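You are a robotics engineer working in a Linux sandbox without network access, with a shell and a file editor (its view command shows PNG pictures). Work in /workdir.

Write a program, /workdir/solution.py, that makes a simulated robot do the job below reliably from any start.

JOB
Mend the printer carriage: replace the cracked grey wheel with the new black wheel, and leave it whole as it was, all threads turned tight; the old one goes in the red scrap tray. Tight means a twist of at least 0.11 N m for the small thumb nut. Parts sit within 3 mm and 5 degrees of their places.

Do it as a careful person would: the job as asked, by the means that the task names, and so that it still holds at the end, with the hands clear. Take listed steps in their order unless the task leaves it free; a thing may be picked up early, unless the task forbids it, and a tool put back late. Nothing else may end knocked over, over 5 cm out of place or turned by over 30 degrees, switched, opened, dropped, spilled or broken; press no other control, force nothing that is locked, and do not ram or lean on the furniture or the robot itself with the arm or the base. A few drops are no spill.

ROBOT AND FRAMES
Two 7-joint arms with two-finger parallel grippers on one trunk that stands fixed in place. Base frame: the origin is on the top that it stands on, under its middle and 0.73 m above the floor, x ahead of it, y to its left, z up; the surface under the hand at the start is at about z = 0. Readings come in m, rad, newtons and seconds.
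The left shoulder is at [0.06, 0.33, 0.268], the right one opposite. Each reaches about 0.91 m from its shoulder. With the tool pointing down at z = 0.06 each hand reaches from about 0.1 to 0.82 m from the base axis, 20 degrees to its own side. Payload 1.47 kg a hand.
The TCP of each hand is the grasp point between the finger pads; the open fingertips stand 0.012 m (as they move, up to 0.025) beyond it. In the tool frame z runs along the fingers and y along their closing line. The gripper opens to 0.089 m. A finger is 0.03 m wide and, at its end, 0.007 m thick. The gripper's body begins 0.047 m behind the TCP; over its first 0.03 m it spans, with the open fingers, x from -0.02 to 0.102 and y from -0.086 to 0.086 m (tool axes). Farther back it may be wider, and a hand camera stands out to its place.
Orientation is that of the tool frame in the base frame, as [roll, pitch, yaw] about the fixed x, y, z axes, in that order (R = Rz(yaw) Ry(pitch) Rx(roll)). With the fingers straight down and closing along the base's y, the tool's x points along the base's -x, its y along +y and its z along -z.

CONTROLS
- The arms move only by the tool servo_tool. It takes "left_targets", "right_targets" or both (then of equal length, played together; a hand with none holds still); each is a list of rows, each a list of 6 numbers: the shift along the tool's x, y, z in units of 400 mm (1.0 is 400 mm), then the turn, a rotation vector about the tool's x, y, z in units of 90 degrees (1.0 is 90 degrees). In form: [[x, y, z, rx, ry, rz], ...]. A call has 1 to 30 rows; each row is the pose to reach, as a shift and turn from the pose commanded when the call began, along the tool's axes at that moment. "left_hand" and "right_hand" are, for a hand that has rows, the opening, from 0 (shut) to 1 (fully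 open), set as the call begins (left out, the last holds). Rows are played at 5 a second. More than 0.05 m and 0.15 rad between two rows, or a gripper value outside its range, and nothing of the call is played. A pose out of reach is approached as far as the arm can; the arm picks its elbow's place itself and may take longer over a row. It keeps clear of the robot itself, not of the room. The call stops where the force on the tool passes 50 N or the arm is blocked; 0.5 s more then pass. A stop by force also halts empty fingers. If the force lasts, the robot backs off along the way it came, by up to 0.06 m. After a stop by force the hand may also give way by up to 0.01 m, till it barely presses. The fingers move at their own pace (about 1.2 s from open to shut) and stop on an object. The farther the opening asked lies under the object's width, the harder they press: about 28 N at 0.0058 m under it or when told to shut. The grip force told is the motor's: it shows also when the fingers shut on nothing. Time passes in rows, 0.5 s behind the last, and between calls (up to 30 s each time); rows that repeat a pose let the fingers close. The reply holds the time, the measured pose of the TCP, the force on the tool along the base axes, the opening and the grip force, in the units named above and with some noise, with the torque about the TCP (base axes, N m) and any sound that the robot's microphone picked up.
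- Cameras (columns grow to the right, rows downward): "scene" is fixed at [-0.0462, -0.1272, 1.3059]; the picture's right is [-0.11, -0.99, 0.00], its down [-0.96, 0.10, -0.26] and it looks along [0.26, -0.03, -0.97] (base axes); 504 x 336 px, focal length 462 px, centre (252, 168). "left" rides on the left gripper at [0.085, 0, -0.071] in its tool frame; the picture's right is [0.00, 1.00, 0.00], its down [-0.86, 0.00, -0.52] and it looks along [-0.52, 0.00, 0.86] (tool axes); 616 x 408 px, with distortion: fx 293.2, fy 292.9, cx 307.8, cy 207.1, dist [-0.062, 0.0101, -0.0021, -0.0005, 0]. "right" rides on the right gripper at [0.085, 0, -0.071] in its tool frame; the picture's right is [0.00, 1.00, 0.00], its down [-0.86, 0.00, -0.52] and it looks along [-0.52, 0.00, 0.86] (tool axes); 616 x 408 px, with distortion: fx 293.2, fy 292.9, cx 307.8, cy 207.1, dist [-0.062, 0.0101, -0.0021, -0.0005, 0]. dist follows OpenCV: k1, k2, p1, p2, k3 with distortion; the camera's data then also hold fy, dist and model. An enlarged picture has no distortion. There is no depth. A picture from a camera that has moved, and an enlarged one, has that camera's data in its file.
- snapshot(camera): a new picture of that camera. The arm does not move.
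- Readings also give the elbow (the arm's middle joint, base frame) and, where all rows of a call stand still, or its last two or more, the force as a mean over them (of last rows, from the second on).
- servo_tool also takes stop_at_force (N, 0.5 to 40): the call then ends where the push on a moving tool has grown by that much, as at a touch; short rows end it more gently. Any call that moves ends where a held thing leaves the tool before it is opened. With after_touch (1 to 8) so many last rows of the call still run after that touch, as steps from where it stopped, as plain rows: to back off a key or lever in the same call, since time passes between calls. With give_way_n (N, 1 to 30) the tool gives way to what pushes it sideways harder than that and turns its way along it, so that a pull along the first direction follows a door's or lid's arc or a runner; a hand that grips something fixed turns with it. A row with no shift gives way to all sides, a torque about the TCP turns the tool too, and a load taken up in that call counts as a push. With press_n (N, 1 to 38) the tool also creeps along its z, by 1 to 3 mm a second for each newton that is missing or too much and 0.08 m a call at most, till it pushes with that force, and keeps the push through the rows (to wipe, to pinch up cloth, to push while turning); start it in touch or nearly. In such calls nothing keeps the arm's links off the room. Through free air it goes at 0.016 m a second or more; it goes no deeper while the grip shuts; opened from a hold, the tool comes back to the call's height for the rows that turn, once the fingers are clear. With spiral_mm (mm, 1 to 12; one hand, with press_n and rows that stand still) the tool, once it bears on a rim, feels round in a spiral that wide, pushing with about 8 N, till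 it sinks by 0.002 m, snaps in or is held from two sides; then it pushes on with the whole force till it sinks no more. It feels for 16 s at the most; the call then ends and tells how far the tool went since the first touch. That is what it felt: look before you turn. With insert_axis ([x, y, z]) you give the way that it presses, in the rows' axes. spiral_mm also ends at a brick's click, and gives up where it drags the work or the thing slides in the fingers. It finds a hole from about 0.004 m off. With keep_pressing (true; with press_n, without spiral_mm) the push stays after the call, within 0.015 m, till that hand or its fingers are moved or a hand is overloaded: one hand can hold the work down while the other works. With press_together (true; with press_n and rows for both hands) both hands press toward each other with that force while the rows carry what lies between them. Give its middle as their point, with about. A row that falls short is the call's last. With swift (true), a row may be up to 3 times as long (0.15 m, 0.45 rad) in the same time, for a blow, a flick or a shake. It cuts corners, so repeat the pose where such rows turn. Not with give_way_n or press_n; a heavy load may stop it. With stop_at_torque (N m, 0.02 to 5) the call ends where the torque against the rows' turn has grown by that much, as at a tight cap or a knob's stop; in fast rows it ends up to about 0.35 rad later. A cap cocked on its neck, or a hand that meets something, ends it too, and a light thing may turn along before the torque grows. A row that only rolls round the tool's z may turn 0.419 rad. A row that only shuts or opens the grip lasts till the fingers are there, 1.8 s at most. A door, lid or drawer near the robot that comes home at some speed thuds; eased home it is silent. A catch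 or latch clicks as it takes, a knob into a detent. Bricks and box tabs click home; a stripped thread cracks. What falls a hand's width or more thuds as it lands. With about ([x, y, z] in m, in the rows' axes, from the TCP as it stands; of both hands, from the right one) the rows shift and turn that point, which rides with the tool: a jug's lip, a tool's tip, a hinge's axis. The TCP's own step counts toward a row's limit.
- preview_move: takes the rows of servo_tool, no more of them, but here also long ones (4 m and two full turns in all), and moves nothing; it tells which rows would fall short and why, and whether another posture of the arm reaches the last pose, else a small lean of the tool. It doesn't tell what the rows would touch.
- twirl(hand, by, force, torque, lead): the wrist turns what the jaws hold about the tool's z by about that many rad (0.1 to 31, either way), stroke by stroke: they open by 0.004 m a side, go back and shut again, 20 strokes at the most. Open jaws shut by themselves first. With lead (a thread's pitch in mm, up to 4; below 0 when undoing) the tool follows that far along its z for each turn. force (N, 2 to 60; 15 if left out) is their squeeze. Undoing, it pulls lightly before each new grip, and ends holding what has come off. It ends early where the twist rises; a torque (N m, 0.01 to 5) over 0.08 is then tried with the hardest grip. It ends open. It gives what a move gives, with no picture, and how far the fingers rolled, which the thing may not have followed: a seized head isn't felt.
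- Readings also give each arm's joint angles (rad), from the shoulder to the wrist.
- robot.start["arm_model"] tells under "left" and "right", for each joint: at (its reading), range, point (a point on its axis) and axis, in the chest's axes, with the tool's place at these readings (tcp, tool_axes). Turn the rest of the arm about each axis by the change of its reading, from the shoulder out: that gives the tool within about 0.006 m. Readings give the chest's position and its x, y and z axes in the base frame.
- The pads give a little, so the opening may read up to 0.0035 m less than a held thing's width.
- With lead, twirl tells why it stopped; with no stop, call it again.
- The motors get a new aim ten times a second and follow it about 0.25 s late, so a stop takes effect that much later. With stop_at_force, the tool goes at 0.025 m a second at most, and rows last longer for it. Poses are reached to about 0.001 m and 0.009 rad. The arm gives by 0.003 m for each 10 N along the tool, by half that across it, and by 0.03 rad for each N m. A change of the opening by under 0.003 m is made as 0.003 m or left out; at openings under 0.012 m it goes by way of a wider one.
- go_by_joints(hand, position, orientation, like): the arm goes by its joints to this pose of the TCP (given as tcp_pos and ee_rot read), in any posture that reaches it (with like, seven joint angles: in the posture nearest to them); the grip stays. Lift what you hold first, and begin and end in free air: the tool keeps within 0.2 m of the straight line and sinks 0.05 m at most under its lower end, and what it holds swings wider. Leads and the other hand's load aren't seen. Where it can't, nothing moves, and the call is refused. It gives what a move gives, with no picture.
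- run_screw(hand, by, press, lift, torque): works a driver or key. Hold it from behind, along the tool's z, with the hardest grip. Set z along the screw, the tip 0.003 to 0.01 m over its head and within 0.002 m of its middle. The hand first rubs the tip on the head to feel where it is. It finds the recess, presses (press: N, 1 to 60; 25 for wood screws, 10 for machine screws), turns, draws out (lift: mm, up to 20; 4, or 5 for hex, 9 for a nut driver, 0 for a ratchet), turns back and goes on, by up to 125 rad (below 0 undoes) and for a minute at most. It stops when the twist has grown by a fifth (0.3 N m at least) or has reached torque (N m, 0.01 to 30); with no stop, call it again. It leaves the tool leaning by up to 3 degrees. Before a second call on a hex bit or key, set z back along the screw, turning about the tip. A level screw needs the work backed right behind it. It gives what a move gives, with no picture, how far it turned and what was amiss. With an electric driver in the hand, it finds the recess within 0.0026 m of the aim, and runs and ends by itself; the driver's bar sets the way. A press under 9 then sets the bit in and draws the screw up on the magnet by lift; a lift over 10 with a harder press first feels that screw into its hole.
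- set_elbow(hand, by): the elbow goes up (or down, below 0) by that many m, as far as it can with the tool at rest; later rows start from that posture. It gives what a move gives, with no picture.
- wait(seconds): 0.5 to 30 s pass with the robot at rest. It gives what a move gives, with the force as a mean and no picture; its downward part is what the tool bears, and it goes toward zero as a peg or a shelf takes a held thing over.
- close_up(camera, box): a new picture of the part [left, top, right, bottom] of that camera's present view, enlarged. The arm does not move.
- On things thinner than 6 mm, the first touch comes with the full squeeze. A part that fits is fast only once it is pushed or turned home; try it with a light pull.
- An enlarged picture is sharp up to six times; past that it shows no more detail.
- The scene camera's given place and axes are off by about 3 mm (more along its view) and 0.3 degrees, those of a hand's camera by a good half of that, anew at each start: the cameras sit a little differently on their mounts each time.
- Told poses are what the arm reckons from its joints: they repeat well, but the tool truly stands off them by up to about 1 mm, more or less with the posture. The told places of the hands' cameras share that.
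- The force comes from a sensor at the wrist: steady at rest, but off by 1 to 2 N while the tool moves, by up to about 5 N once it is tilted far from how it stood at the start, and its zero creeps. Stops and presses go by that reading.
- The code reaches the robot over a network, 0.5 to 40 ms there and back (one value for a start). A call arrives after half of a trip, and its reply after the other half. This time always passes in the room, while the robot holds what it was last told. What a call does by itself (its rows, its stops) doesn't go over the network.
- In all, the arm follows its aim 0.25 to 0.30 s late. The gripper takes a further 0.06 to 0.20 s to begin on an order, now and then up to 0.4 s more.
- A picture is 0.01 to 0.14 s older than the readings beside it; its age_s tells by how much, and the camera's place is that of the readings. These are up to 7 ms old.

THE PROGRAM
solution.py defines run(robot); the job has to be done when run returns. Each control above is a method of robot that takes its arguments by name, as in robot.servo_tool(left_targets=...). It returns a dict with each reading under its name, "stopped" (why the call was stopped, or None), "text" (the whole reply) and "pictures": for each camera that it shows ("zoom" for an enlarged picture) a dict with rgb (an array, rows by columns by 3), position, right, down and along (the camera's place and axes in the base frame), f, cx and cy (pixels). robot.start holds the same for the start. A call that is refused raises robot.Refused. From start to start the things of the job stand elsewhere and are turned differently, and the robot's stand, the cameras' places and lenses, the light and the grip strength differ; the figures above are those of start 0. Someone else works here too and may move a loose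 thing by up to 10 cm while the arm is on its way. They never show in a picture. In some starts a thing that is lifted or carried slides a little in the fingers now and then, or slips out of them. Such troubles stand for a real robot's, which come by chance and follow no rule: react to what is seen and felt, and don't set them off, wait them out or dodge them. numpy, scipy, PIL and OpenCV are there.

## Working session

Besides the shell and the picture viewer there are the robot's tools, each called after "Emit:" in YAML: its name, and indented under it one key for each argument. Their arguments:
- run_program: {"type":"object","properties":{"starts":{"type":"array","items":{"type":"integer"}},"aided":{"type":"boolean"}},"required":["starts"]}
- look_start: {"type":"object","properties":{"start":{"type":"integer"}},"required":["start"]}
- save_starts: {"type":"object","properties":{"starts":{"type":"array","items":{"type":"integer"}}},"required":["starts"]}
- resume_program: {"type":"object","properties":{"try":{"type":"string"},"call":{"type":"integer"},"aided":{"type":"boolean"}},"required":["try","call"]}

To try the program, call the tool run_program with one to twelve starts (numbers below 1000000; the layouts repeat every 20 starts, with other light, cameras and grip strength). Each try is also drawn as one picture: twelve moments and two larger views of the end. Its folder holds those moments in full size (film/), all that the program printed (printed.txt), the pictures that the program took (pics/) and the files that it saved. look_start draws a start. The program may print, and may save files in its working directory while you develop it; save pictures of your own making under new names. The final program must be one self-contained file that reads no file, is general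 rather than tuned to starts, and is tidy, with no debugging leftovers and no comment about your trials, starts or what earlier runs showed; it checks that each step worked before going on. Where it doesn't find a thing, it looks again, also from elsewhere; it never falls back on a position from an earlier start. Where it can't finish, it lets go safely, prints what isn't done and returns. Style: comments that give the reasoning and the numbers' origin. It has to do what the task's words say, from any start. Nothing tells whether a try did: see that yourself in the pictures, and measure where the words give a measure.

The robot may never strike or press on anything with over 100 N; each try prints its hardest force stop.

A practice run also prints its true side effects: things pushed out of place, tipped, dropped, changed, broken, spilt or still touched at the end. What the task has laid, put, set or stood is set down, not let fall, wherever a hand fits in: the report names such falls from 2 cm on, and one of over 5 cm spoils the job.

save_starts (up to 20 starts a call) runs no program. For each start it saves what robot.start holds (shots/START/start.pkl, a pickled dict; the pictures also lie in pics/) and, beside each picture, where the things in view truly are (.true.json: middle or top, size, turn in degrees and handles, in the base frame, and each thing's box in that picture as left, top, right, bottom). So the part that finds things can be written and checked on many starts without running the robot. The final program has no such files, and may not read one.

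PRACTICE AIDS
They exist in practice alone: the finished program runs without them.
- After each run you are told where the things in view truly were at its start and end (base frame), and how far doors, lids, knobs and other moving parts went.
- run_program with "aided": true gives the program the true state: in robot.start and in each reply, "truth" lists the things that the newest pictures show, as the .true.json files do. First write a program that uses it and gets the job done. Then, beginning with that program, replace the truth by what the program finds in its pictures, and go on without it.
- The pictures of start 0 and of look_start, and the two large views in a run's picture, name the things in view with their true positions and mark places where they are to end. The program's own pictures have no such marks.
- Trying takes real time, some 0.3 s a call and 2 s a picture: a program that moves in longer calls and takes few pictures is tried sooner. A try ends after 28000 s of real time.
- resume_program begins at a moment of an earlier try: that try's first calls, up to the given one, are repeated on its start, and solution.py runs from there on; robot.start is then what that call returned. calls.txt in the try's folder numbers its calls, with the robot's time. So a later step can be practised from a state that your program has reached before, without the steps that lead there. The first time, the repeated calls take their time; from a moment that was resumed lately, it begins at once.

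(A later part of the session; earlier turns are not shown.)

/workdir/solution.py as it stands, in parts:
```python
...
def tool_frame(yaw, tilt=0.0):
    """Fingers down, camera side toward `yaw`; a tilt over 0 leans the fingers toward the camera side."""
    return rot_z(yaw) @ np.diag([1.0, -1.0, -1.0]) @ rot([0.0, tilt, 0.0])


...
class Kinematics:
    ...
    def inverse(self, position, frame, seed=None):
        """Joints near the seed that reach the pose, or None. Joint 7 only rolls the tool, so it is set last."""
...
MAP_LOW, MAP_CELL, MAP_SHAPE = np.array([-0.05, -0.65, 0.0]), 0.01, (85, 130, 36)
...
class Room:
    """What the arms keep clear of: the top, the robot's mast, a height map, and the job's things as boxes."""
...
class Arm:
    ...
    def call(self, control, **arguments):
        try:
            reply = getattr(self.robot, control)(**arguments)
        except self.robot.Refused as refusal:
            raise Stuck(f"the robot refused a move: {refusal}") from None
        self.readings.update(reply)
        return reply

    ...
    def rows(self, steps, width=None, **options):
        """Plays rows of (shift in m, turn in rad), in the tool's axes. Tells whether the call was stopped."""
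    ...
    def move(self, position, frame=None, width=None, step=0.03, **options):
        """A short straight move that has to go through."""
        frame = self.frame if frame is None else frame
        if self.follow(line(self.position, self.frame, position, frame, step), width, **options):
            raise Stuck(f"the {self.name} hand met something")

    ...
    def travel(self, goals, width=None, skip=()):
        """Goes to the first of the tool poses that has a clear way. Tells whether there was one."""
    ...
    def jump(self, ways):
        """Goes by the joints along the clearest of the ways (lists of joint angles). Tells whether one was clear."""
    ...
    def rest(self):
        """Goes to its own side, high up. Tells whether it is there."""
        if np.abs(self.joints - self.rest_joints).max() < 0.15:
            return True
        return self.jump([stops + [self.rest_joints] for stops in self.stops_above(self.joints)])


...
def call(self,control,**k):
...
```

```bash
cd /workdir; grep -v "snapshot\|> jump\|= True\|> travel" runs/015_start0/log.txt | cut -c1-260 | sed -n '18,150p' | cut -c1-250
```

```text
[  26   22.7    21]   # servo r {'n': 2} 1s [0.3296, -0.3617, 0.3597] -90.0 F [0.0, 0.3, 0.0] T [-0.04, 0.0, 0.0] w 0.0889 J [-0.45 -0.71  0.21  2.25  0.14  1.59  1.28] 
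[  28   23.7    22]   # servo r {'n': 2} 1s [0.3296, -0.2971, 0.3603] -90.1 F [0.2, 0.1, 0.2] T [-0.01, 0.04, 0.0] w 0.0889 J [-0.41 -0.75  0.33  2.24  0.22  1.62  1.42] 
[  30   24.8    25]   # servo r {'n': 2} 1s [0.3297, -0.2325, 0.3597] -89.6 F [0.0, 0.1, 0.2] T [-0.02, 0.0, 0.0] w 0.0889 J [-0.37 -0.74  0.44  2.21  0.3   1.62  1.55] 
[  32   25.7    26]   # servo r {'n': 2} 1s [0.3309, -0.169, 0.3604] -90.3 F [0.1, -0.3, 0.6] T [0.05, 0.01, 0.0] w 0.0889 J [-0.36 -0.71  0.58  2.14  0.36  1.62  1.7 ] 
[  34   26.8    27]   # servo r {'n': 2} 1s [0.3303, -0.1048, 0.3606] -89.9 F [0.5, -0.1, 0.1] T [0.01, 0.07, 0.01] w 0.0889 J [-0.36 -0.64  0.72  2.05  0.41  1.6   1.84] 
[  36   27.7    28]   # servo r {'n': 2} 1s [0.3301, -0.0397, 0.3593] -90.0 F [0.1, 0.3, 0.2] T [-0.03, 0.01, 0.01] w 0.0889 J [-0.4  -0.55  0.91  1.92  0.42  1.57  2.  ] 
[  37   27.7    36]   > try_places  carriage <16>
[  38   35.8    42]     # servo r {'right_hand': 1.0, 'n': 5} 4s [0.2983, -0.0969, 0.3595] -60.2 F [0.3, 0.1, 0.4] T [-0.02, 0.04, 0.0] w 0.0889 J [-0.16 -0.66  0.63  2.1   0.38  1.59  1.42] 
[  39   37.4    43]     # servo r {'right_hand': 1.0, 'n': 5} 1s [0.2986, -0.0978, 0.1999] -59.7 F [0.2, 0.0, 0.3] T [0.0, 0.05, 0.0] w 0.0889 J [-0.14 -0.65  0.82  2.52  0.5   1.16  1.38] 
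[  39   37.4    43]    > see  carriage [ 0.299  -0.097   0.      0.      0.      5.7247]
[  40   37.4    44]     # close_up right [135, 82, 416, 268] [('rint head', [0.306, -0.086, 0.044], -32.0, 0), ('ack wheel', [0.097, 0.053, 0.005], -124.0, 0), ('ack wheel', [0.3, -0.044, 0.059], -32.0, 0), ('ack wheel', [0.347, -0.073, 0.059], -32.0
[  40   37.4    44]     fit [ 0.298  -0.0952  0.      0.      0.      5.7214] d [-1.   1.8  0.   0.   0.  -3.3] support 0.89
[  40   37.4    44]     fit [ 0.298  -0.0952  0.      0.      0.      5.7214] d [-1.   1.8  0.   0.   0.  -3.3] support 0.89
[  40   37.4    44]   > try_places  scrap tray <16>
[  41   41.5    50]     # servo r {'right_hand': 1.0, 'n': 4} 2s [0.3003, -0.2349, 0.2003] -59.8 F [0.7, 0.0, 0.1] T [0.0, 0.11, 0.0] w 0.0889 J [-0.18 -0.85  0.48  2.73  0.38  1.22  1.06] 
[  41   41.5    50]    > see  scrap tray [ 0.301  -0.235   0.      0.      0.      0.6283]
[  42   41.5    51]   > try_places  black wheel <16>
[  43   48.9    58]     # servo r {'right_hand': 1.0, 'n': 13} 4s [0.0961, 0.0548, 0.1991] 29.9 F [0.4, -0.1, 0.3] T [0.02, 0.07, 0.01] w 0.0889 J [ 0.35 -0.49  1.03  2.35  0.46  1.11  0.57] 
[  43   48.9    58]    > see  black wheel [0.095 0.053 0.    0.    0.    0.   ]
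[  44   48.9    59]     # close_up right [257, 108, 359, 176] [('rint head', [0.306, -0.086, 0.044], -32.0, 0), ('ack wheel', [0.097, 0.053, 0.005], -124.0, 0), ('ack wheel', [0.3, -0.044, 0.059], -32.0, 0), ('ack wheel', [0.347, -0.073, 0.059], -32.
[  44   48.9    59]     fit [0.0954 0.051  0.     0.     0.     0.    ] d [ 0.4 -2.   0.   0.   0.   0. ] support 1.00
[  44   48.9    60] > loosen 
[  44   48.9    60]  > hold 
[  44   48.9    60]   > approach  carriage . 0.0889
[  45   52.6    62]     # servo r {'right_hand': 0.999, 'n': 7} 2s [0.2806, -0.0863, 0.198] 14.9 F [0.1, -0.2, 0.0] T [0.03, 0.03, 0.0] w 0.0889 J [ 0.16 -0.56  0.61  2.55  0.36  1.09  0.26] 
[  46   53.3    63]     # servo r {'right_hand': 0.999, 'n': 1} 0s [0.281, -0.0846, 0.1706] 15.0 F [0.3, 0.0, 0.5] T [0.0, 0.04, 0.0] w 0.0889 J [ 0.16 -0.51  0.66  2.6   0.35  0.99  0.28] 
[  46   53.3    63]    > see  carriage [ 0.298  -0.0952  0.      0.      0.      5.7214]
[  47   53.3    63]     # close_up right [145, 18, 460, 227] [('rint head', [0.306, -0.086, 0.044], -32.0, 0), ('ack wheel', [0.097, 0.053, 0.005], -124.0, 0), ('ack wheel', [0.3, -0.044, 0.059], -32.0, 0), ('ack wheel', [0.347, -0.073, 0.059], -32.0
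[  47   53.3    64]     fit [ 0.2982 -0.0964  0.      0.      0.      5.719 ] d [ 0.2 -1.2  0.   0.   0.  -2.5] support 0.84
[  47   53.3    64]    = ([ 0.3098 -0.0781  0.17  ], <yaw 15 z [ 0.  0. -1.]>)
[  47   53.3    66]   plans [ 0.298 -0.096  0.     0.     0.     5.719] [('r', 0, 42, 10), ('r', 0, 42, 10), ('r', 0, 42, 10), ('r', 0, 42, 10), ('r', 0, 42, 10), ('r', 0, 48, 4), ('r', 0, 48, 4), ('r', 0, 48, 4)]
[  47   53.3    66]   > calibrate 
[  47   53.3    66]    > approach  carriage . 0.0889
[  48   57.4    69]      # servo r {'right_hand': 0.999, 'n': 3} 2s [0.2841, -0.0922, 0.1703] 29.8 F [0.2, 0.1, 0.1] T [-0.01, 0.04, 0.0] w 0.0889 J [ 0.21 -0.5   0.59  2.61  0.32  0.98  0.03] 
[  48   57.4    69]     > see  carriage [ 0.2982 -0.0964  0.      0.      0.      5.719 ]
[  49   57.4    69]      # close_up right [144, 25, 458, 232] [('rint head', [0.306, -0.086, 0.044], -32.0, 0), ('ack wheel', [0.097, 0.053, 0.005], -124.0, 0), ('ack wheel', [0.3, -0.044, 0.059], -32.0, 0), ('ack wheel', [0.347, -0.073, 0.059], -32.
[  49   57.4    70]      fit [ 0.299  -0.0967  0.      0.      0.      5.7196] d [ 0.8 -0.3  0.   0.   0.   0.6] support 0.86
[  49   57.4    70]     = ([ 0.3106 -0.0784  0.17  ], <yaw 30 z [ 0.  0. -1.]>)
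[  50   58.7    70]     # servo r {'right_hand': 1.0, 'n': 2} 1s [0.2834, -0.0929, 0.2101] 29.7 F [0.2, 0.0, 0.1] T [0.0, 0.02, 0.0] w 0.0889 J [ 0.22 -0.56  0.54  2.54  0.3   1.12  0.03] 
[  51   63.0    73]     # servo r {'right_hand': 1.0, 'n': 19} 2s [0.3807, -0.0893, 0.2104] 171.3 F [0.3, 0.0, 0.5] T [0.0, 0.04, 0.0] w 0.0889 J [ 0.51 -0.21  0.12  2.31  0.04  1.04 -2.37] 
[  51   63.0    73]    > see  carriage [ 0.299  -0.0967  0.      0.      0.      5.7196]
[  52   63.0    73]     # close_up right [159, 0, 473, 208] [('rint head', [0.306, -0.086, 0.044], -32.0, 0), ('ack wheel', [0.097, 0.053, 0.005], -124.0, 0), ('ack wheel', [0.3, -0.044, 0.059], -32.0, 0), ('ack wheel', [0.347, -0.073, 0.059], -32.0,
[  52   63.0    73]     fit [ 0.3004 -0.0942  0.      0.      0.      5.7162] d [ 1.4  2.6  0.   0.   0.  -3.3] support 0.89
[  53   64.6    74]     # servo r {'right_hand': 1.0, 'n': 3} 1s [0.3101, -0.078, 0.2093] 170.6 F [0.2, -0.1, 0.5] T [0.03, 0.03, 0.0] w 0.0889 J [ 0.58 -0.38  0.2   2.46  0.08  1.05 -2.26] 
[  54   65.6    75]     # servo r {'right_hand': 1.0, 'n': 2} 1s [0.3105, -0.0786, 0.1506] 171.1 F [0.2, 0.1, 0.2] T [-0.01, 0.03, 0.01] w 0.0889 J [ 0.58 -0.29  0.21  2.57  0.08  0.86 -2.26] 
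[  54   65.6    75]    > see  carriage [ 0.3004 -0.0942  0.      0.      0.      5.7162]
[  55   65.6    75]     # close_up right [146, 78, 501, 313] [('rint head', [0.306, -0.086, 0.044], -32.0, 0), ('ack wheel', [0.097, 0.053, 0.005], -124.0, 0), ('ack wheel', [0.3, -0.044, 0.059], -32.0, 0), ('ack wheel', [0.347, -0.073, 0.059], -32.0
[  55   65.6    76]     fit [ 0.3003 -0.0943  0.      0.      0.      5.7153] d [-0.1 -0.1  0.   0.   0.  -1. ] support 0.91
[  56   69.0    78]     # servo r {'right_hand': 1.0, 'n': 12} 2s [0.3108, -0.0785, 0.1501] 86.1 F [0.1, 0.1, 0.4] T [-0.01, 0.01, 0.0] w 0.0889 J [ 0.34 -0.3   0.44  2.56  0.17  0.86 -0.85] 
[  56   69.0    78]    > see  carriage [ 0.3003 -0.0943  0.      0.      0.      5.7153]
[  57   69.0    78]     # close_up right [153, 74, 483, 293] [('rint head', [0.306, -0.086, 0.044], -32.0, 0), ('ack wheel', [0.097, 0.053, 0.005], -124.0, 0), ('ack wheel', [0.3, -0.044, 0.059], -32.0, 0), ('ack wheel', [0.347, -0.073, 0.059], -32.0
[  57   69.0    78]     fit [ 0.3004 -0.0968  0.      0.      0.      5.7196] d [ 0.1 -2.5  0.   0.   0.   4.3] support 0.83
[  58   72.7    80]     # servo r {'right_hand': 1.0, 'n': 14} 2s [0.3106, -0.078, 0.1501] -14.8 F [0.3, 0.0, 0.5] T [0.0, 0.04, 0.0] w 0.0889 J [ 0.08 -0.36  0.7   2.56  0.3   0.88  0.81] 
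[  58   72.7    80]    > see  carriage [ 0.3004 -0.0968  0.      0.      0.      5.7196]
[  59   72.7    81]     # close_up right [140, 74, 475, 296] [('rint head', [0.306, -0.086, 0.044], -32.0, 0), ('ack wheel', [0.097, 0.053, 0.005], -124.0, 0), ('ack wheel', [0.3, -0.044, 0.059], -32.0, 0), ('ack wheel', [0.347, -0.073, 0.059], -32.0
[  59   72.7    81]     fit [ 0.2976 -0.0958  0.      0.      0.      5.7201] d [-2.7  1.   0.   0.   0.   0.5] support 0.91
[  60   76.2    83]     # servo r {'right_hand': 1.0, 'n': 12} 2s [0.3108, -0.0782, 0.1509] -99.2 F [0.1, 0.0, 0.6] T [0.0, 0.01, 0.0] w 0.0889 J [-0.22 -0.48  0.97  2.54  0.49  0.96  2.13] 
[  60   76.2    83]    > see  carriage [ 0.2976 -0.0958  0.      0.      0.      5.7201]
[  61   76.2    84]     # close_up right [137, 84, 477, 309] [('rint head', [0.306, -0.086, 0.044], -32.0, 0), ('ack wheel', [0.097, 0.053, 0.005], -124.0, 0), ('ack wheel', [0.3, -0.044, 0.059], -32.0, 0), ('ack wheel', [0.347, -0.073, 0.059], -32.0
[  61   76.2    84]     fit [ 0.2985 -0.0937  0.      0.      0.      5.72  ] d [ 0.9  2.   0.   0.   0.  -0.1] support 0.98
[  62   77.4    85]     # servo r {'right_hand': 1.0, 'n': 2} 1s [0.3105, -0.0784, 0.2089] -99.2 F [0.3, -0.2, 0.3] T [0.03, 0.04, 0.0] w 0.0889 J [-0.18 -0.58  0.86  2.44  0.47  1.15  2.12] 
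[  63   78.3    85]     # servo r {'right_hand': 1.0, 'n': 2} 1s [0.3225, -0.0089, 0.2106] -99.1 F [0.3, -0.2, 0.7] T [0.03, 0.03, 0.0] w 0.0889 J [-0.31 -0.37  1.1   2.25  0.37  1.1   2.31] 
[  63   78.3    85]    > see  carriage [ 0.2985 -0.0937  0.      0.      0.      5.72  ]
[  64   78.3    86]     # close_up right [161, 0, 452, 193] [('rint head', [0.306, -0.086, 0.044], -32.0, 0), ('ack wheel', [0.097, 0.053, 0.005], -124.0, 0), ('ack wheel', [0.3, -0.044, 0.059], -32.0, 0), ('ack wheel', [0.347, -0.073, 0.059], -32.0,
[  64   78.3    86]     fit [ 0.2984 -0.094   0.      0.      0.      5.7185] d [-0.1 -0.3  0.   0.   0.  -1.5] support 0.93
[  64   78.3    87]    calib [ 2.16 -1.27  0.16 -1.21 -5.54 -0.62] [ 0.2996 -0.0948 -0.      0.0042 -0.0047  5.7185]
[  64   78.3    87]    > see  carriage [ 0.2996 -0.0948 -0.      0.0042 -0.0047  5.7185]
[  65   78.3    87]     # close_up right [159, 0, 451, 193] [('rint head', [0.306, -0.086, 0.044], -32.0, 0), ('ack wheel', [0.097, 0.053, 0.005], -124.0, 0), ('ack wheel', [0.3, -0.044, 0.059], -32.0, 0), ('ack wheel', [0.347, -0.073, 0.059], -32.0,
[  65   78.3    88]     fit [ 0.2992 -0.0953 -0.      0.      0.      5.7186] d [-0.4 -0.5 -0.   0.   0.   0.1] support 0.92
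[  66   81.0    89]   # servo l {'left_hand': 1.0, 'n': 1} 1s [0.3297, 0.4902, 0.3595] 90.1 F [-0.34, 0.2, -0.37] T [-0.03, -0.03, 0.0] w 0.0889 J [-0.53 -0.55 -0.    2.17 -0.    1.52  1.04] 
[  67   82.6    90]    # go_by r {} 1s [0.3224, -0.0088, 0.3302] -99.1 F [0.3, 0.3, 0.3] T [-0.04, 0.05, 0.0] w 0.0889 J [-0.28 -0.43  0.95  1.96  0.35  1.45  2.31] 
[  68   84.7    91]    # go_by r {} 1s [0.3297, -0.4911, 0.3594] -90.1 F [0.5, -0.2, 0.6] T [0.03, 0.07, 0.0] w 0.0889 J [-0.52 -0.55 -0.01  2.17 -0.01  1.52  1.04] 
[  69   88.9    94]    # go_by l {} 2s [0.2422, -0.0356, 0.1997] 147.8 F [-2.1, 2.4, -0.2] T [-0.29, -0.2, -0.11] w 0.0889 J [ 0.65 -0.53  0.52  2.8  -1.12  0.23 -1.46] 
[  70   90.6    95]    # go_by l {} 1s [0.2429, -0.0364, 0.0907] 147.4 F [-2.2, 2.6, -0.3] T [-0.3, -0.23, -0.12] w 0.0889 J [ 0.6  -0.08  0.64  2.7  -1.96  0.48 -0.62] 
[  70   90.6    95]   > approach  carriage . 0.0320
[  71   93.0    97]      # go_by r {} 1s [0.285, -0.0608, 0.3601] -31.6 F [0.3, -0.1, 0.3] T [0.02, 0.04, 0.01] w 0.0889 J [ 0.83 -0.43  0.04  2.08  0.01  1.49  1.41] 
[  72   94.3    98]     # servo r {'right_hand': 0.36, 'n': 1} 1s [0.2853, -0.0617, 0.3601] -31.6 F [0.3, 0.0, 0.6] T [0.0, 0.04, 0.0] w 0.0323 J [ 0.83 -0.43  0.03  2.08  0.02  1.49  1.41] 
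[  73   96.1    99]     # servo r {'right_hand': 0.36, 'n': 6} 1s [0.2858, -0.0619, 0.1696] -31.6 F [0.4, 0.1, 0.6] T [-0.03, 0.06, 0.0] w 0.0323 J [ 0.79 -0.33  0.08  2.55  0.02  0.92  1.41] 
[  73   96.1    99]    > see  carriage [ 0.2992 -0.0953 -0.      0.      0.      5.7186]
[  74   96.1    99]     # close_up right [147, 36, 464, 246] [('rint head', [0.306, -0.086, 0.044], -32.0, 0), ('ack wheel', [0.097, 0.053, 0.005], -124.0, 0), ('ack wheel', [0.3, -0.044, 0.059], -32.0, 0), ('ack wheel', [0.347, -0.073, 0.059], -32.0
[  74   96.1   100]     fit [ 0.2992 -0.0956 -0.      0.      0.      5.7203] d [-0.  -0.4 -0.   0.   0.   1.7] support 0.87
[  74   96.1   100]    = ([ 0.2992 -0.0956  0.1047], <yaw -31 z [ 0.  0. -1.]>)
[  75   97.3   100]   # servo l {'stop_at_force': 8, 'n': 1} 1s [0.243, -0.0351, 0.0911] 148.0 F [-2.1, 2.7, -0.5] T [-0.32, -0.22, -0.15] w 0.0889 J [ 0.59 -0.09  0.64  2.7  -1.94  0.48 -0.63] 
[  76   98.0   101]   # servo l {'stop_at_force': 8, 'n': 1} 0s [0.2443, -0.0343, 0.0911] 148.1 F [-2.1, 2.6, -0.4] T [-0.32, -0.23, -0.13] w 0.0889 J [ 0.59 -0.09  0.64  2.7  -1.95  0.47 -0.62] 
[  77   98.8   101]   # servo l {'stop_at_force': 8, 'n': 1} 0s [0.2431, -0.0349, 0.0912] 147.4 F [-2.1, 2.6, -0.4] T [-0.32, -0.23, -0.13] w 0.0889 J [ 0.6  -0.09  0.64  2.7  -1.96  0.48 -0.62] 
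[  78  101.3   103]   # servo l {'stop_at_force': 6, 'n': 2} 1s [0.2661, -0.0494, 0.0478] 147.4 F [-1.7, 2.5, -0.4] T [-0.3, -0.18, -0.13] w 0.0889 J [ 0.58  0.18  0.62  2.62 -2.15  0.65 -0.52] 
[  79  102.1   103]   # servo l {'stop_at_force': 6, 'n': 1} 1s [0.2652, -0.0488, 0.0466] 148.1 F [-1.8, 1.7, -0.5] T [-0.23, -0.2, -0.07] w 0.0889 J [ 0.58  0.18  0.62  2.62 -2.15  0.64 -0.51] 
[  80  102.8   104]   # servo l {'stop_at_force': 6, 'n': 1} 0s [0.2653, -0.0488, 0.0486] 148.1 F [-2.1, 2.4, -0.3] T [-0.3, -0.23, -0.11] w 0.0889 J [ 0.58  0.17  0.62  2.62 -2.15  0.64 -0.51] 
[  81  104.6   110]   # servo l {'left_hand': 0.645, 'n': 1} 6s [0.2658, -0.0486, 0.0486] 148.2 F [-1.41, 2.6, -0.15] T [-0.29, -0.21, -0.08] w 0.0627 J [ 0.58  0.17  0.62  2.62 -2.14  0.64 -0.51] 
[  81  104.6   110]  > approach  carriage . 0.0320
[  82  105.8   115]    # servo r {'right_hand': 0.36, 'n': 3} 5s [0.2913, -0.0549, 0.1694] -48.8 F [0.4, -0.1, 0.3] T [0.01, 0.06, 0.0] w 0.0323 J [ 0.74 -0.3   0.12  2.52  0.05  0.92  1.68] 
[  82  105.8   115]   > see  carriage [ 0.2992 -0.0956 -0.      0.      0.      5.7203]
[  83  105.8   115]    # close_up right [126, 21, 473, 251] [('rint head', [0.306, -0.087, 0.044], -31.0, 0), ('ack wheel', [0.097, 0.053, 0.005], -124.0, 0), ('ack wheel', [0.298, -0.045, 0.059], -31.0, 0), ('ack wheel', [0.346, -0.074, 0.059], -31.
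[  83  105.8   116]    fit [ 0.2988 -0.0965 -0.      0.      0.      5.7349] d [-0.4 -0.8 -0.   0.   0.  14.7] support 0.83
[  83  105.8   116]   = ([ 0.2988 -0.0965  0.1047], <yaw -48 z [ 0.  0. -1.]>)
[  83  105.8   116]  > come_down  [ 0.2988 -0.0965  0.1047] <yaw -48 z [ 0.  0. -1.]> carriage
[  84  107.2   122]    # servo r {'n': 2} 7s [0.2989, -0.0965, 0.1697] -47.4 F [0.0, 0.0, 0.3] T [-0.01, 0.0, 0.0] w 0.0323 J [ 0.75 -0.39  0.02  2.6   0.02  0.93  1.59] 
[  85  107.9   125]    # servo r {'n': 1} 3s [0.2991, -0.0962, 0.1454] -47.9 F [0.1, -0.1, 0.7] T [0.02, 0.02, 0.01] w 0.0323 J [ 0.74 -0.34  0.04  2.64  0.    0.85  1.61] 
[  86  109.9   134]   # servo r {'stop_at_force': 8, 'n': 2} 8s [0.2982, -0.0966, 0.1084] -47.9 F [0.1, 0.1, 0.5] T [-0.01, 0.02, 0.01] w 0.0323 J [ 0.74 -0.26  0.04  2.69  0.02  0.71  1.6 ] 
[  87  110.6   137]   # servo r {'stop_at_force': 8, 'n': 1} 3s [0.2982, -0.0967, 0.1048] -47.9 F [0.2, -0.1, 0.8] T [0.01, 0.02, 0.01] w 0.0323 J [ 0.74 -0.25  0.04  2.7   0.02  0.7   1.6 ] 
[  88  111.3   140]   # servo r {'stop_at_force': 8, 'n': 1} 3s [0.2994, -0.0965, 0.105] -47.4 F [0.2, 0.2, 0.6] T [-0.02, 0.02, 0.01] w 0.0323 J [ 0.74 -0.25  0.04  2.7   0.01  0.69  1.59] 
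[  89  112.1   143]   # servo r {'stop_at_force': 8, 'n': 1} 3s [0.2994, -0.096, 0.1046] -47.9 F [0.3, 0.1, 0.4] T [-0.02, 0.04, 0.01] w 0.0323 J [ 0.74 -0.24  0.04  2.69  0.02  0.7   1.59] 
[  90  118.1   174]  # twirl r {'by': -0.5, 'force': 60, 'torque': 0.5, 'lead': -0.8} 30s [0.2995, -0.0959, 0.1043] -19.4 F [0.24, 0.02, 0.52] T [0.0, 0.01, 0.0] w 0.0327 J [ 0.67 -0.24  0.11  2.69  0.04  0.7   1.09] fingers rolled: -0.506 strokes: 1
[  91  119.5   179]  # servo r {'right_hand': 0.36, 'n': 4} 5s [0.2982, -0.0959, 0.1051] -47.6 F [0.1, -0.1, 0.6] T [0.01, 0.02, 0.0] w 0.0327 J [ 0.6  -0.25  0.18  2.69  0.07  0.7   1.56] 
[  92  120.2   182]  # servo r {'right_hand': 0.36, 'n': 1} 3s [0.2993, -0.0968, 0.1042] -48.1 F [0.0, 0.0, 0.5] T [0.0, 0.0, 0.01] w 0.0327 J [ 0.6  -0.25  0.18  2.69  0.07  0.7   1.56] 
[  93  120.9   185]  # servo r {'right_hand': 0.36, 'n': 1} 3s [0.2983, -0.0968, 0.1054] -47.5 F [0.1, -0.2, 0.6] T [0.04, 0.02, 0.01] w 0.0327 J [ 0.6  -0.25  0.18  2.69  0.07  0.7   1.55] 
[  94  122.2   192]  # servo r {'right_hand': 0.225, 'n': 1} 7s [0.2988, -0.0959, 0.1052] -47.5 F [0.62, 1.49, 0.45] T [0.0, 0.1, 0.0] w 0.022 J [ 0.6  -0.25  0.18  2.69  0.07  0.7   1.55] 
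[  95  124.2   202]  # servo r {'stop_at_torque': 0.06, 'n': 5} 10s [0.2989, -0.0958, 0.1053] -19.0 F [0.4, -0.1, 0.7] T [0.01, -0.01, 0.0] w 0.022 J [ 0.66 -0.25  0.12  2.69  0.04  0.7   1.07] 
[  96  125.3   207]  # servo r {'right_hand': 0.36, 'n': 1} 5s [0.2989, -0.0958, 0.1052] -19.0 F [0.1, 0.02, 0.6] T [0.01, 0.0, 0.0] w 0.0319 J [ 0.66 -0.25  0.12  2.69  0.04  0.7   1.07] 
[  96  125.3   207]  > approach  carriage . 0.0320
[  97  126.3   212]    # servo r {'right_hand': 0.36, 'n': 2} 5s [0.2981, -0.0968, 0.1699] -19.0 F [0.1, 0.0, 0.6] T [0.01, 0.01, 0.0] w 0.0319 J [ 0.65 -0.4   0.12  2.6   0.06  0.93  1.06] 
[  98  127.2   216]    # servo r {'right_hand': 0.36, 'n': 2} 4s [0.2855, -0.0605, 0.1704] -33.5 F [0.1, 0.3, 0.6] T [-0.03, 0.01, 0.0] w 0.0319 J [ 0.64 -0.34  0.22  2.54  0.09  0.93  1.39] 
[  98  127.2   216]   > see  carriage [ 0.2988 -0.0965 -0.      0.      0.      5.7349]
[  99  127.2   217]    # close_up right [146, 32, 468, 245] [('rint head', [0.305, -0.087, 0.044], -31.0, 0), ('ack wheel', [0.097, 0.053, 0.005], -124.0, 0), ('ack wheel', [0.298, -0.045, 0.059], -31.0, 0), ('ack wheel', [0.346, -0.074, 0.059], -31.
[  99  127.2   217]    fit [ 0.2984 -0.0966 -0.      0.      0.      5.7344] d [-0.4 -0.1 -0.   0.   0.  -0.5] support 0.84
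[  99  127.2   217]   = ([ 0.297  -0.0453  0.1047], <yaw -34 z [ 0.  0. -1.]>)
[  99  127.2   217]  > come_down  [ 0.297  -0.0453  0.1047] <yaw -34 z [ 0.  0. -1.]> carriage
[ 100  128.5   223]    # servo r {'n': 1} 6s [0.2974, -0.0462, 0.1701] -33.9 F [0.3, -0.3, 0.4] T [0.04, 0.04, 0.01] w 0.0319 J [ 0.63 -0.27  0.23  2.49  0.08  0.91  1.4 ] 
[ 101  129.3   227]    # servo r {'n': 1} 4s [0.2963, -0.0453, 0.144] -33.4 F [-0.1, 0.3, 0.8] T [-0.03, -0.02, 0.01] w 0.0319 J [ 0.63 -0.22  0.24  2.52  0.07  0.83  1.4 ] 
[ 102  131.3   236]   # servo r {'stop_at_force': 8, 'n': 2} 9s [0.297, -0.0452, 0.1093] -33.9 F [0.2, -0.1, 0.6] T [0.02, 0.04, 0.01] w 0.0319 J [ 0.62 -0.14  0.26  2.56  0.05  0.71  1.43] 
[ 103  132.0   240]   # servo r {'stop_at_force': 8, 'n': 1} 3s [0.2971, -0.0451, 0.1046] -33.4 F [0.1, -0.1, 0.8] T [0.02, 0.02, 0.01] w 0.0319 J [ 0.62 -0.13  0.26  2.57  0.05  0.7   1.42] 
[ 104  138.1   270]  # twirl r {'by': -0.5, 'force': 60, 'torque': 0.5, 'lead': -0.8} 30s [0.2978, -0.0447, 0.105] -4.9 F [-0.01, -0.02, 0.62] T [0.02, -0.02, 0.01] w 0.0327 J [ 0.65 -0.12  0.23  2.57  0.04  0.7   0.93] fingers rolled: -0.506 strokes
[ 105  139.4   275]  # servo r {'right_hand': 0.36, 'n': 4} 5s [0.2969, -0.0452, 0.1039] -33.7 F [0.0, -0.1, 0.4] T [0.01, 0.0, 0.01] w 0.0327 J [ 0.61 -0.13  0.27  2.58  0.06  0.69  1.42] 
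[ 106  140.1   279]  # servo r {'right_hand': 0.36, 'n': 1} 4s [0.2963, -0.0461, 0.1056] -33.6 F [0.2, -0.1, 0.6] T [0.01, 0.03, 0.01] w 0.0327 J [ 0.61 -0.13  0.27  2.57  0.05  0.7   1.43] 
[ 107  140.9   282]  # servo r {'right_hand': 0.36, 'n': 1} 3s [0.2977, -0.045, 0.1046] -33.6 F [-0.1, 0.0, 0.4] T [0.0, -0.02, 0.0] w 0.0327 J [ 0.61 -0.13  0.27  2.57  0.07  0.69  1.41] 
[ 108  142.4   291]  # servo r {'right_hand': 0.225, 'n': 1} 9s [0.2977, -0.0447, 0.1046] -33.5 F [0.23, 0.15, 0.64] T [-0.03, -0.02, 0.02] w 0.0217 J [ 0.61 -0.13  0.27  2.57  0.07  0.69  1.41] 
[ 109  143.9   301]  # servo r {'stop_at_torque': 0.06, 'n': 5} 10s [0.2976, -0.0447, 0.1047] -5.1 F [0.4, 0.2, 0.4] T [-0.02, 0.0, 0.0] w 0.0217 J [ 0.64 -0.13  0.24  2.57  0.05  0.69  0.92] 
[ 110  145.0   306]  # servo r {'right_hand': 0.36, 'n': 1} 5s [0.2976, -0.0448, 0.1046] -5.1 F [0.06, 0.04, 0.53] T [-0.01, 0.0, 0.01] w 0.0319 J [ 0.64 -0.13  0.24  2.57  0.05  0.69  0.92] 
[ 110  145.0   306]  > approach  carriage . 0.0320
[ 111  146.0   311]    # servo r {'right_hand': 0.36, 'n': 2} 4s [0.2974, -0.0445, 0.1696] -5.1 F [-0.3, -0.1, 0.4] T [0.01, -0.04, 0.0] w 0.0319 J [ 0.64 -0.26  0.23  2.49  0.08  0.91  0.9 ] 
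[ 112  147.1   316]    # servo r {'right_hand': 0.36, 'n': 3} 5s [0.2811, -0.0873, 0.1697] 17.4 F [-0.1, -0.2, 0.6] T [0.03, -0.01, 0.01] w 0.0319 J [ 0.69 -0.42  0.14  2.62  0.07  0.94  0.47] 
[ 112  147.1   316]   > see  carriage [ 0.2984 -0.0966 -0.      0.      0.      5.7344]
[ 113  147.1   317]    # close_up right [144, 17, 461, 228] [('rint head', [0.305, -0.087, 0.044], -31.0, 0), ('ack wheel', [0.097, 0.053, 0.005], -124.0, 0), ('ack wheel', [0.298, -0.045, 0.059], -31.0, 0), ('ack wheel', [0.346, -0.074, 0.059], -31.
```

View /workdir/runs/015_start0/film.png

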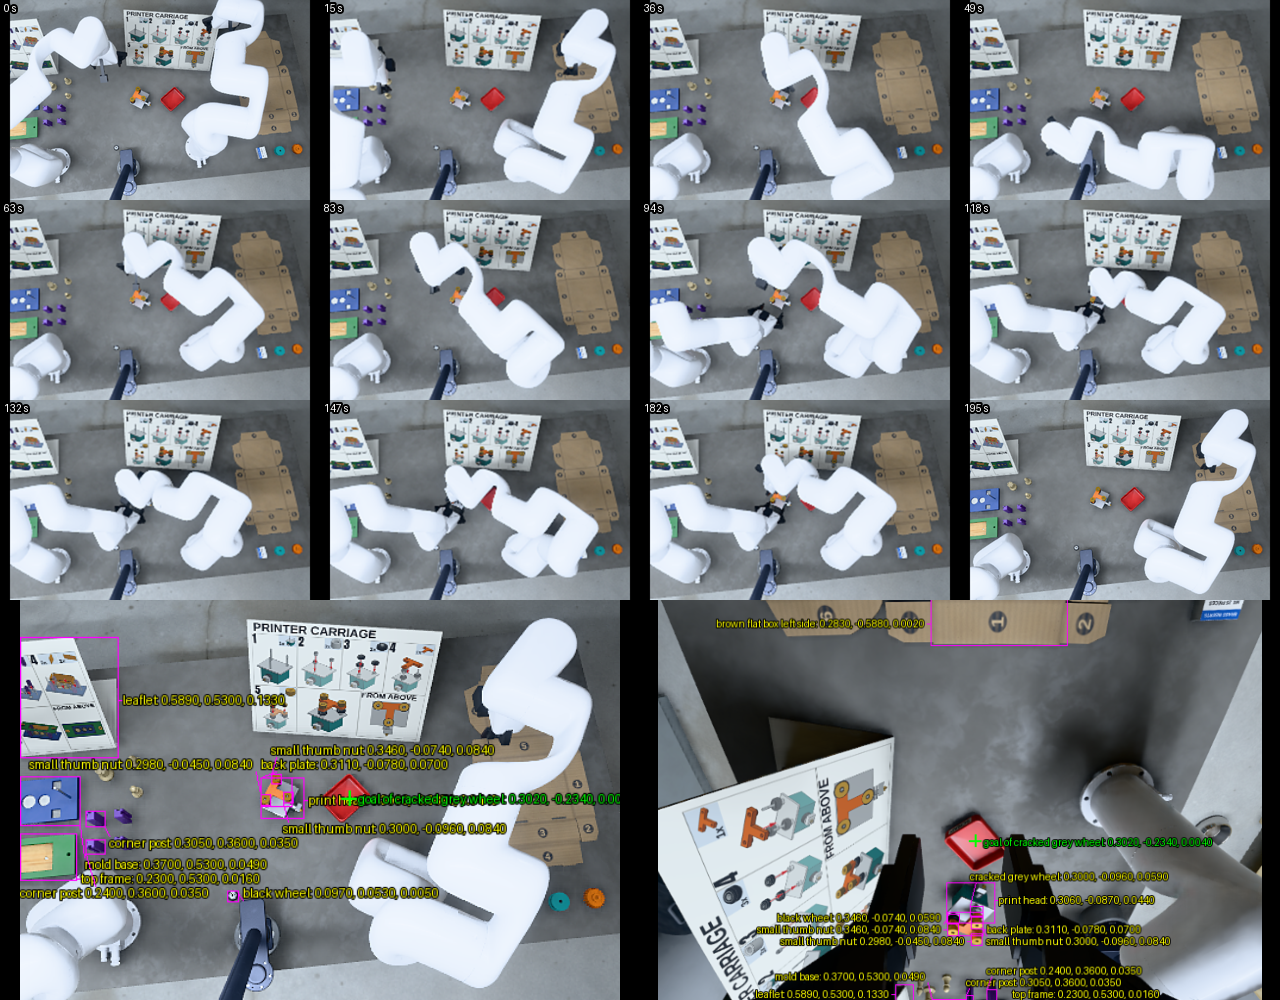

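```bash
cd /workdir; cat src/[a-h]*.py > solution.py; cat >> solution.py <<'EOF'
def run(robot):
    rd=dict(robot.start); a=Arm(robot,'right',rd); a.room=Room(np.zeros(MAP_SHAPE[:2]),[]); a.other=Arm(robot,'left',rd); a.other.room=a.room; a.other.other=a
    a.other.rest(); a.rest()
    p=np.array([0.25,-0.2,0.2]); F=tool_frame(0)
    a.travel([(p,F)])
    def s(t): print(t,((a.position-p)*1000).round(1),(Rotation.from_matrix(a.frame@F.T).as_rotvec()*1000).round())
    s('arr')
    for k in range(3): a.rows([np.zeros(6)]); s('still')
    for k in range(5): a.rows([[0.0003,0,0,0,0,0]]); s('+.3x')
    for k in range(2): a.rows([np.zeros(6)]*3); s('still3')
    for k in range(3): a.rows([[-0.0005,0,0,0,0,0]]*4); s('-.5x*4')
    for k in range(3): a.rows([[0,0,0.005,0,0,0]]); s('5z')
    a.rows([[0,0,-0.015,0,0,0]]*4); s('back*4')
    for k in range(4):
        a.rows([[0.02,0.02,0,0,0,0],[0.02,0.02,0,0,0,0],[0,0,0,0,0,0]]+[np.zeros(6)]*2*k); s('out&back %d'%k)
    for k in range(3): a.move(p,F); s('move')
    for k in range(3): a.move(p,F,stop_at_force=8); s('movef')
    a.call('wait',seconds=2); s('wait')
EOF
```

```text
(no output)
```

Emit:
run_program:
  starts: [2]

```text
start 2: the program ran to its end; ended at 46 s after 34 calls; force stops 0; side effects: none; picture: runs/016_start2/film.png
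truly, at the start (base frame, m): print head middle [0.552, -0.031, 0.044], turned 169.0 degrees; black wheel middle [0.396, -0.046, 0.005], turned 87.0 degrees; black wheel middle [0.573, -0.068, 0.059], turned 169.0 degrees; black wheel middle [0.518, -0.057, 0.059], turned 169.0 degrees; back plate middle [0.55, -0.042, 0.07], turned 169.0 degrees; small thumb nut middle [0.554, -0.02, 0.084], turned 169.0 degrees; small thumb nut middle [0.573, -0.068, 0.084], turned 169.0 degrees; small thumb nut middle [0.518, -0.057, 0.084], turned 169.0 degrees; cracked grey wheel middle [0.554, -0.02, 0.059], turned 169.0 degrees; red scrap tray top [0.272, 0.004, 0.004], turned -1.0 degrees; leaflet middle [0.369, -0.258, 0.133], turned 176.0 degrees; red scrap tray middle [0.272, 0.004, 0.012], turned -1.0 degrees
truly, at the end (base frame, m): print head middle [0.552, -0.031, 0.044], turned 169.0 degrees; black wheel middle [0.396, -0.046, 0.005], turned 87.0 degrees; black wheel middle [0.573, -0.068, 0.059], turned 169.0 degrees; black wheel middle [0.518, -0.057, 0.059], turned 169.0 degrees; back plate middle [0.55, -0.042, 0.07], turned 169.0 degrees; small thumb nut middle [0.554, -0.02, 0.084], turned 169.0 degrees; small thumb nut middle [0.573, -0.068, 0.084], turned 169.0 degrees; small thumb nut middle [0.518, -0.057, 0.084], turned 169.0 degrees; cracked grey wheel middle [0.554, -0.02, 0.059], turned 169.0 degrees; red scrap tray top [0.272, 0.004, 0.004], turned -1.0 degrees; leaflet middle [0.371, -0.268, 0.133], turned 178.0 degrees; red scrap tray middle [0.272, 0.004, 0.012], turned -1.0 degrees; brown flat box left lid wing middle [-0.098, -0.206, 0.002], turned to 0.0 degrees (shut 90.0, open 0.0); brown flat box left back ear middle [-0.088, -0.095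, 0.002], turned to 0.0 degrees (shut 90.0, open 0.0); brown flat box left side middle [-0.088, 0.017, 0.002], turned to 0.0 degrees (shut 90.0, open 0.0)
truly, parts that move: brown flat box left lid wing turns from 90 (shut) to 0 (open) degrees: 0 at the start, 0 to 0 on the way, 0 at the end; brown flat box left back ear turns from 90 (shut) to 0 (open) degrees: 0 at the start, 0 to 0 on the way, 0 at the end; brown flat box left side turns from 90 (shut) to 0 (open) degrees: 0 at the start, 0 to 0 on the way, 0 at the end
arr [ 1.2 -0.4 -0.7] [-2. -4.  3.]
still [ 1.2 -0.2 -0.4] [-1. -5.  5.]
still [ 1.2 -0.2 -0.4] [-1. -5.  5.]
still [ 1.2 -0.2 -0.4] [-1. -5.  5.]
+.3x [ 1.2 -0.2 -0.4] [-1. -5.  5.]
+.3x [ 1.2 -0.2 -0.4] [-1. -5.  5.]
+.3x [ 1.2 -0.2 -0.4] [-1. -5.  5.]
+.3x [ 2.1  0.1 -0.5] [-1. -5.  5.]
+.3x [ 2.1  0.2 -0.5] [-1. -5.  5.]
still3 [ 2.1  0.2 -0.5] [-1. -5.  5.]
still3 [ 2.1  0.2 -0.5] [-1. -5.  5.]
-.5x*4 [ 2.1  0.2 -0.5] [-1. -5.  5.]
-.5x*4 [ 1.1 -0.3 -0.5] [-1. -5.  5.]
-.5x*4 [ 1.1 -0.3 -0.5] [-1. -5.  5.]
5z [ 1.2 -0.2 -4.6] [-1. -5.  5.]
5z [  0.2  -0.4 -10.3] [-1. -5.  5.]
5z [  1.2   0.7 -13.8] [-4. -8.  7.]
back*4 [1.  0.  0.3] [-1. -5.  5.]
out&back 0 [ 0.7 -0.2 -0.1] [-2. -7.  5.]
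out&back 1 [ 0.4  0.  -0.2] [ 0. -5.  5.]
out&back 2 [ 0.7  0.  -0.1] [ 0. -5.  5.]
out&back 3 [ 0.9  0.3 -0.2] [ 0. -5.  5.]
move [-0.1  0.  -0.2] [-1. -7. -3.]
move [ 0.1 -0.3  0.7] [ 7.  5. -4.]
move [ 0.1 -0.1 -0.4] [-4.  3.  5.]
movef [ 0.2 -0.1 -0.3] [-2.  2.  5.]
movef [ 0.  -0.3  0.7] [-0. -7. -4.]
movef [-0.3  0.8 -0.4] [-4.  3. -3.]
wait [-0.3  0.8 -0.4] [-2.  2. -3.]
```

```bash
cd /workdir; cat src/[a-h]*.py > solution.py; cat >> solution.py <<'EOF'
def run(robot):
    rd=dict(robot.start); a=Arm(robot,'right',rd); a.room=Room(np.zeros(MAP_SHAPE[:2]),[]); a.other=Arm(robot,'left',rd); a.other.room=a.room; a.other.other=a
    a.other.rest(); a.rest()
    p=np.array([0.3,-0.2,0.16]); F=tool_frame(0)
    a.jump([[a.kinematics.inverse(p,F)]])
    f=open('log.txt','w'); c=np.zeros(6); j0=a.joints
    def s(t):
        e=np.r_[(a.position-p)@F,Rotation.from_matrix(F.T@a.frame).as_rotvec()]
        print(t,(c*1000).round(1)[[0,1,2,5]],'err',((e-c)*1000).round(1)[:3],((e-c)*1000).round()[3:],((a.joints-j0)*1000).round().astype(int),file=f)
    def go(d,n=1,t='',**k):
        d=np.array(d,float)/1000; a.rows([d*(i+1)/n for i in range(n)],**k); c[:]+=d; s(t)
    s('arr')
    for k in range(12): go([0.3,0,0,0,0,0])
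    for k in range(12): go([-0.3,0,0,0,0,0])
    for k in range(6): go([0,0,2.5,0,0,0])
    for k in range(3): go([0,0,-5,0,0,0],4)
    for k in range(4): go([0,0,0,0,0,30])
    for k in range(3): go([0,0,0,0,0,400])
    go([0,0,0,0,0,-1320],4)
    for k in range(4): go([0,0,1.2,0,0,0],stop_at_force=8)
    f.close()
EOF
```

```text
(no output)
```

Emit:
run_program:
  starts: [11]

```text
start 11: the program ran to its end; ended at 50 s after 49 calls; force stops 0; side effects: none; picture: runs/017_start11/film.png
truly, at the start (base frame, m): print head middle [0.158, 0.003, 0.044], turned -90.0 degrees; black wheel middle [0.27, -0.062, 0.005], turned -33.0 degrees; black wheel middle [0.19, 0.031, 0.059], turned -90.0 degrees; black wheel middle [0.19, -0.025, 0.059], turned -90.0 degrees; back plate middle [0.168, 0.003, 0.07], turned -90.0 degrees; small thumb nut middle [0.147, 0.003, 0.084], turned -90.0 degrees; small thumb nut middle [0.19, 0.031, 0.084], turned -90.0 degrees; small thumb nut middle [0.19, -0.025, 0.084], turned -90.0 degrees; cracked grey wheel middle [0.147, 0.003, 0.059], turned -90.0 degrees; red scrap tray top [0.26, -0.145, 0.004], turned -93.0 degrees; leaflet middle [0.524, -0.094, 0.133], turned -86.0 degrees; red scrap tray middle [0.26, -0.145, 0.012], turned -93.0 degrees; resin pawn middle [0.37, 0.27, 0.022], turned 180.0 degrees; corner post middle [0.305, 0.295, 0.035], turned -90.0 degrees; resin bishop middle [0.445, 0.27, 0.028], turned 180.0 degrees; corner post middle [0.24, 0.295, 0.035], turned -90.0 degrees
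truly, at the end (base frame, m): print head middle [0.158, 0.003, 0.044], turned -90.0 degrees; black wheel middle [0.27, -0.062, 0.005], turned -33.0 degrees; spacer middle [0.19, 0.031, 0.05], turned -90.0 degrees; black wheel middle [0.19, 0.031, 0.059], turned -90.0 degrees; spacer middle [0.19, -0.025, 0.05], turned -90.0 degrees; black wheel middle [0.19, -0.025, 0.059], turned -90.0 degrees; back plate middle [0.168, 0.003, 0.07], turned -90.0 degrees; small thumb nut middle [0.147, 0.003, 0.084], turned -90.0 degrees; small thumb nut middle [0.19, 0.031, 0.084], turned -90.0 degrees; small thumb nut middle [0.19, -0.025, 0.084], turned -90.0 degrees; cracked grey wheel middle [0.147, 0.003, 0.059], turned -90.0 degrees; red scrap tray top [0.26, -0.145, 0.004], turned -93.0 degrees; red scrap tray middle [0.26, -0.145, 0.012], turned -93.0 degrees; leaflet middle [0.524, -0.094, 0.133], turned -86.0 degrees; corner post middle [0.305, 0.36, 0.035], turned 0.0 degrees; mold base middle [0.37, 0.53, 0.049], turned -90.0 degrees
truly, parts that move: brown flat box left side turns from 90 (shut) to 0 (open) degrees: 0 at the start, 0 to 0 on the way, 0 at the end
```

```bash
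cd /workdir; cat runs/017*/log.txt | tr -s ' '
```

```text
arr [0. 0. 0. 0.] err [-0.4 -0.2 0.3] [-0. 0. -2.] [0 0 0 0 0 0 0]
 [0.3 0. 0. 0. ] err [-0.4 0.2 0.1] [2. 0. 2.] [ 0 -2 -2 0 0 0 0]
 [0.6 0. 0. 0. ] err [ 0.2 -0.6 0.1] [2. 0. 2.] [ 0 3 -2 -4 0 -1 0]
 [0.9 0. 0. 0. ] err [-0.1 -0.6 0.1] [2. 0. 2.] [ 0 3 -2 -4 0 -1 0]
 [1.2 0. 0. 0. ] err [0.1 0.5 0. ] [2. 0. 0.] [-2 3 -4 -4 0 -1 -2]
 [1.5 0. 0. 0. ] err [-0.1 0.6 0.1] [2. 0. 2.] [-2 3 -4 -4 0 -1 -2]
 [1.8 0. 0. 0. ] err [0.3 0. 0.1] [2. 0. 2.] [-2 8 -4 -6 0 -3 -2]
 [2.1 0. 0. 0. ] err [-0. 0. 0.1] [2. 0. 2.] [-2 8 -4 -6 0 -3 -2]
 [2.4 0. 0. 0. ] err [-0.3 0. 0.1] [2. 0. 2.] [-2 8 -4 -6 0 -3 -2]
 [2.7 0. 0. 0. ] err [-0.6 0. 0.1] [2. 0. 2.] [-2 8 -4 -6 0 -3 -2]
 [3. 0. 0. 0.] err [0.5 0.1 0.2] [2. 0. 2.] [-4 14 -5 -9 -2 -5 -4]
 [3.3 0. 0. 0. ] err [0.2 0.1 0.2] [2. 0. 2.] [-4 14 -5 -9 -2 -5 -4]
 [3.6 0. 0. 0. ] err [-0.1 0.1 0.2] [2. 0. 2.] [-4 14 -5 -9 -2 -5 -4]
 [3.3 0. 0. 0. ] err [0.2 0.1 0.2] [2. 0. 2.] [-4 14 -5 -9 -2 -5 -4]
 [3. 0. 0. 0.] err [0.5 0.1 0.2] [2. 0. 2.] [-4 14 -5 -9 -2 -5 -4]
 [2.7 0. 0. 0. ] err [-0.6 -0.1 0.3] [2. 0. 2.] [-2 8 -4 -6 0 -3 -2]
 [2.4 0. 0. 0. ] err [-0.3 -0.1 0.3] [2. 0. 2.] [-2 8 -4 -6 0 -3 -2]
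 [2.1 0. 0. 0. ] err [-0. -0.1 0.3] [2. 0. 2.] [-2 8 -4 -6 0 -3 -2]
 [1.8 0. 0. 0. ] err [ 0.3 -0.1 0.3] [2. 0. 2.] [-2 8 -4 -6 0 -3 -2]
 [1.5 0. 0. 0. ] err [-0.1 0.5 0.4] [2. 0. 2.] [-4 5 -4 -4 0 -1 -2]
 [1.2 0. 0. 0. ] err [0.1 0.6 0.4] [2. 0. 2.] [-4 5 -4 -4 0 -1 -2]
 [0.9 0. 0. 0. ] err [0.4 0.6 0.4] [2. 0. 2.] [-4 5 -4 -4 0 -1 -2]
 [0.6 0. 0. 0. ] err [ 0.2 -0.3 0.7] [2. 0. 2.] [-2 3 -2 -4 1 -1 0]
 [0.3 0. 0. 0. ] err [-0.5 0.1 0.4] [2. 0. 2.] [-2 0 -2 0 1 0 0]
 [0. 0. 0. 0.] err [-0.2 0.1 0.4] [2. 0. 2.] [-2 0 -2 0 1 0 0]
 [0. 0. 2.5 0. ] err [-0.2 0.4 0.2] [ 2. -2. 2.] [-2 3 -2 3 1 -8 0]
 [0. 0. 5. 0.] err [-0.1 0.3 -0.3] [2. 0. 2.] [ -2 7 -2 8 1 -17 0]
 [0. 0. 7.5 0. ] err [-0.1 0.2 -0.2] [2. 0. 2.] [ -2 12 -2 13 1 -28 0]
 [ 0. 0. 10. 0.] err [-0.1 0.2 -0.3] [2. 0. 2.] [ -2 17 -2 17 1 -36 0]
 [ 0. 0. 12.5 0. ] err [-0.1 0.4 -0.2] [2. 0. 2.] [ -2 22 0 22 1 -45 -2]
 [ 0. 0. 15. 0.] err [-0. 0.3 -0.2] [2. 0. 2.] [ -4 28 0 27 1 -55 -2]
 [ 0. 0. 10. 0.] err [-0.1 0.5 0.5] [2. 0. 2.] [ -4 19 0 20 1 -40 -2]
 [0. 0. 5. 0.] err [0.1 0.5 0. ] [2. 0. 2.] [ -4 7 0 8 1 -19 -2]
 [0. 0. 0. 0.] err [ 0.3 0. -0.2] [4. 0. 2.] [-4 0 0 -2 1 0 -2]
 [ 0. 0. 0. 30.] err [ 0.3 0. -0.2] [ 4. 0. -2.] [-11 0 7 -2 7 0 21]
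 [ 0. 0. 0. 60.] err [ 0.3 -0.1 -0.1] [ 4. 0. -2.] [-16 0 12 -2 12 0 47]
 [ 0. 0. 0. 90.] err [ 0.3 -0.1 -0.1] [ 4. 0. -3.] [-23 0 19 -2 15 0 73]
 [ 0. 0. 0. 120.] err [ 0.3 0. -0. ] [4. 0. 2.] [-30 0 26 -2 21 0 103]
 [ 0. 0. 0. 520.] err [ 0.3 -0.1 0.2] [2. 0. 5.] [-119 -4 115 -2 84 2 454]
 [ 0. 0. 0. 920.] err [0.3 0. 0.2] [1. 1. 5.] [-206 -13 202 -2 146 7 805]
 [ 0. 0. 0. 1320.] err [0.2 0.3 0.5] [1. 1. 3.] [-292 -25 289 -4 209 18 1150]
 [0. 0. 0. 0.] err [0.6 0.3 0.2] [ 4. -0. -2.] [-9 0 3 0 7 -1 -9]
 [0. 0. 1.2 0. ] err [0.5 0. 0. ] [4. 0. 3.] [-11 3 5 1 7 -5 -5]
 [0. 0. 2.4 0. ] err [0.6 0.2 0.1] [4. 0. 3.] [-11 5 5 3 8 -10 -5]
 [0. 0. 3.6 0. ] err [ 0.5 0.2 -0. ] [4. 0. 3.] [-11 7 5 5 8 -14 -5]
 [0. 0. 4.8 0. ] err [ 0.1 0.2 -0.2] [4. 0. 3.] [-11 8 7 8 8 -17 -5]
```

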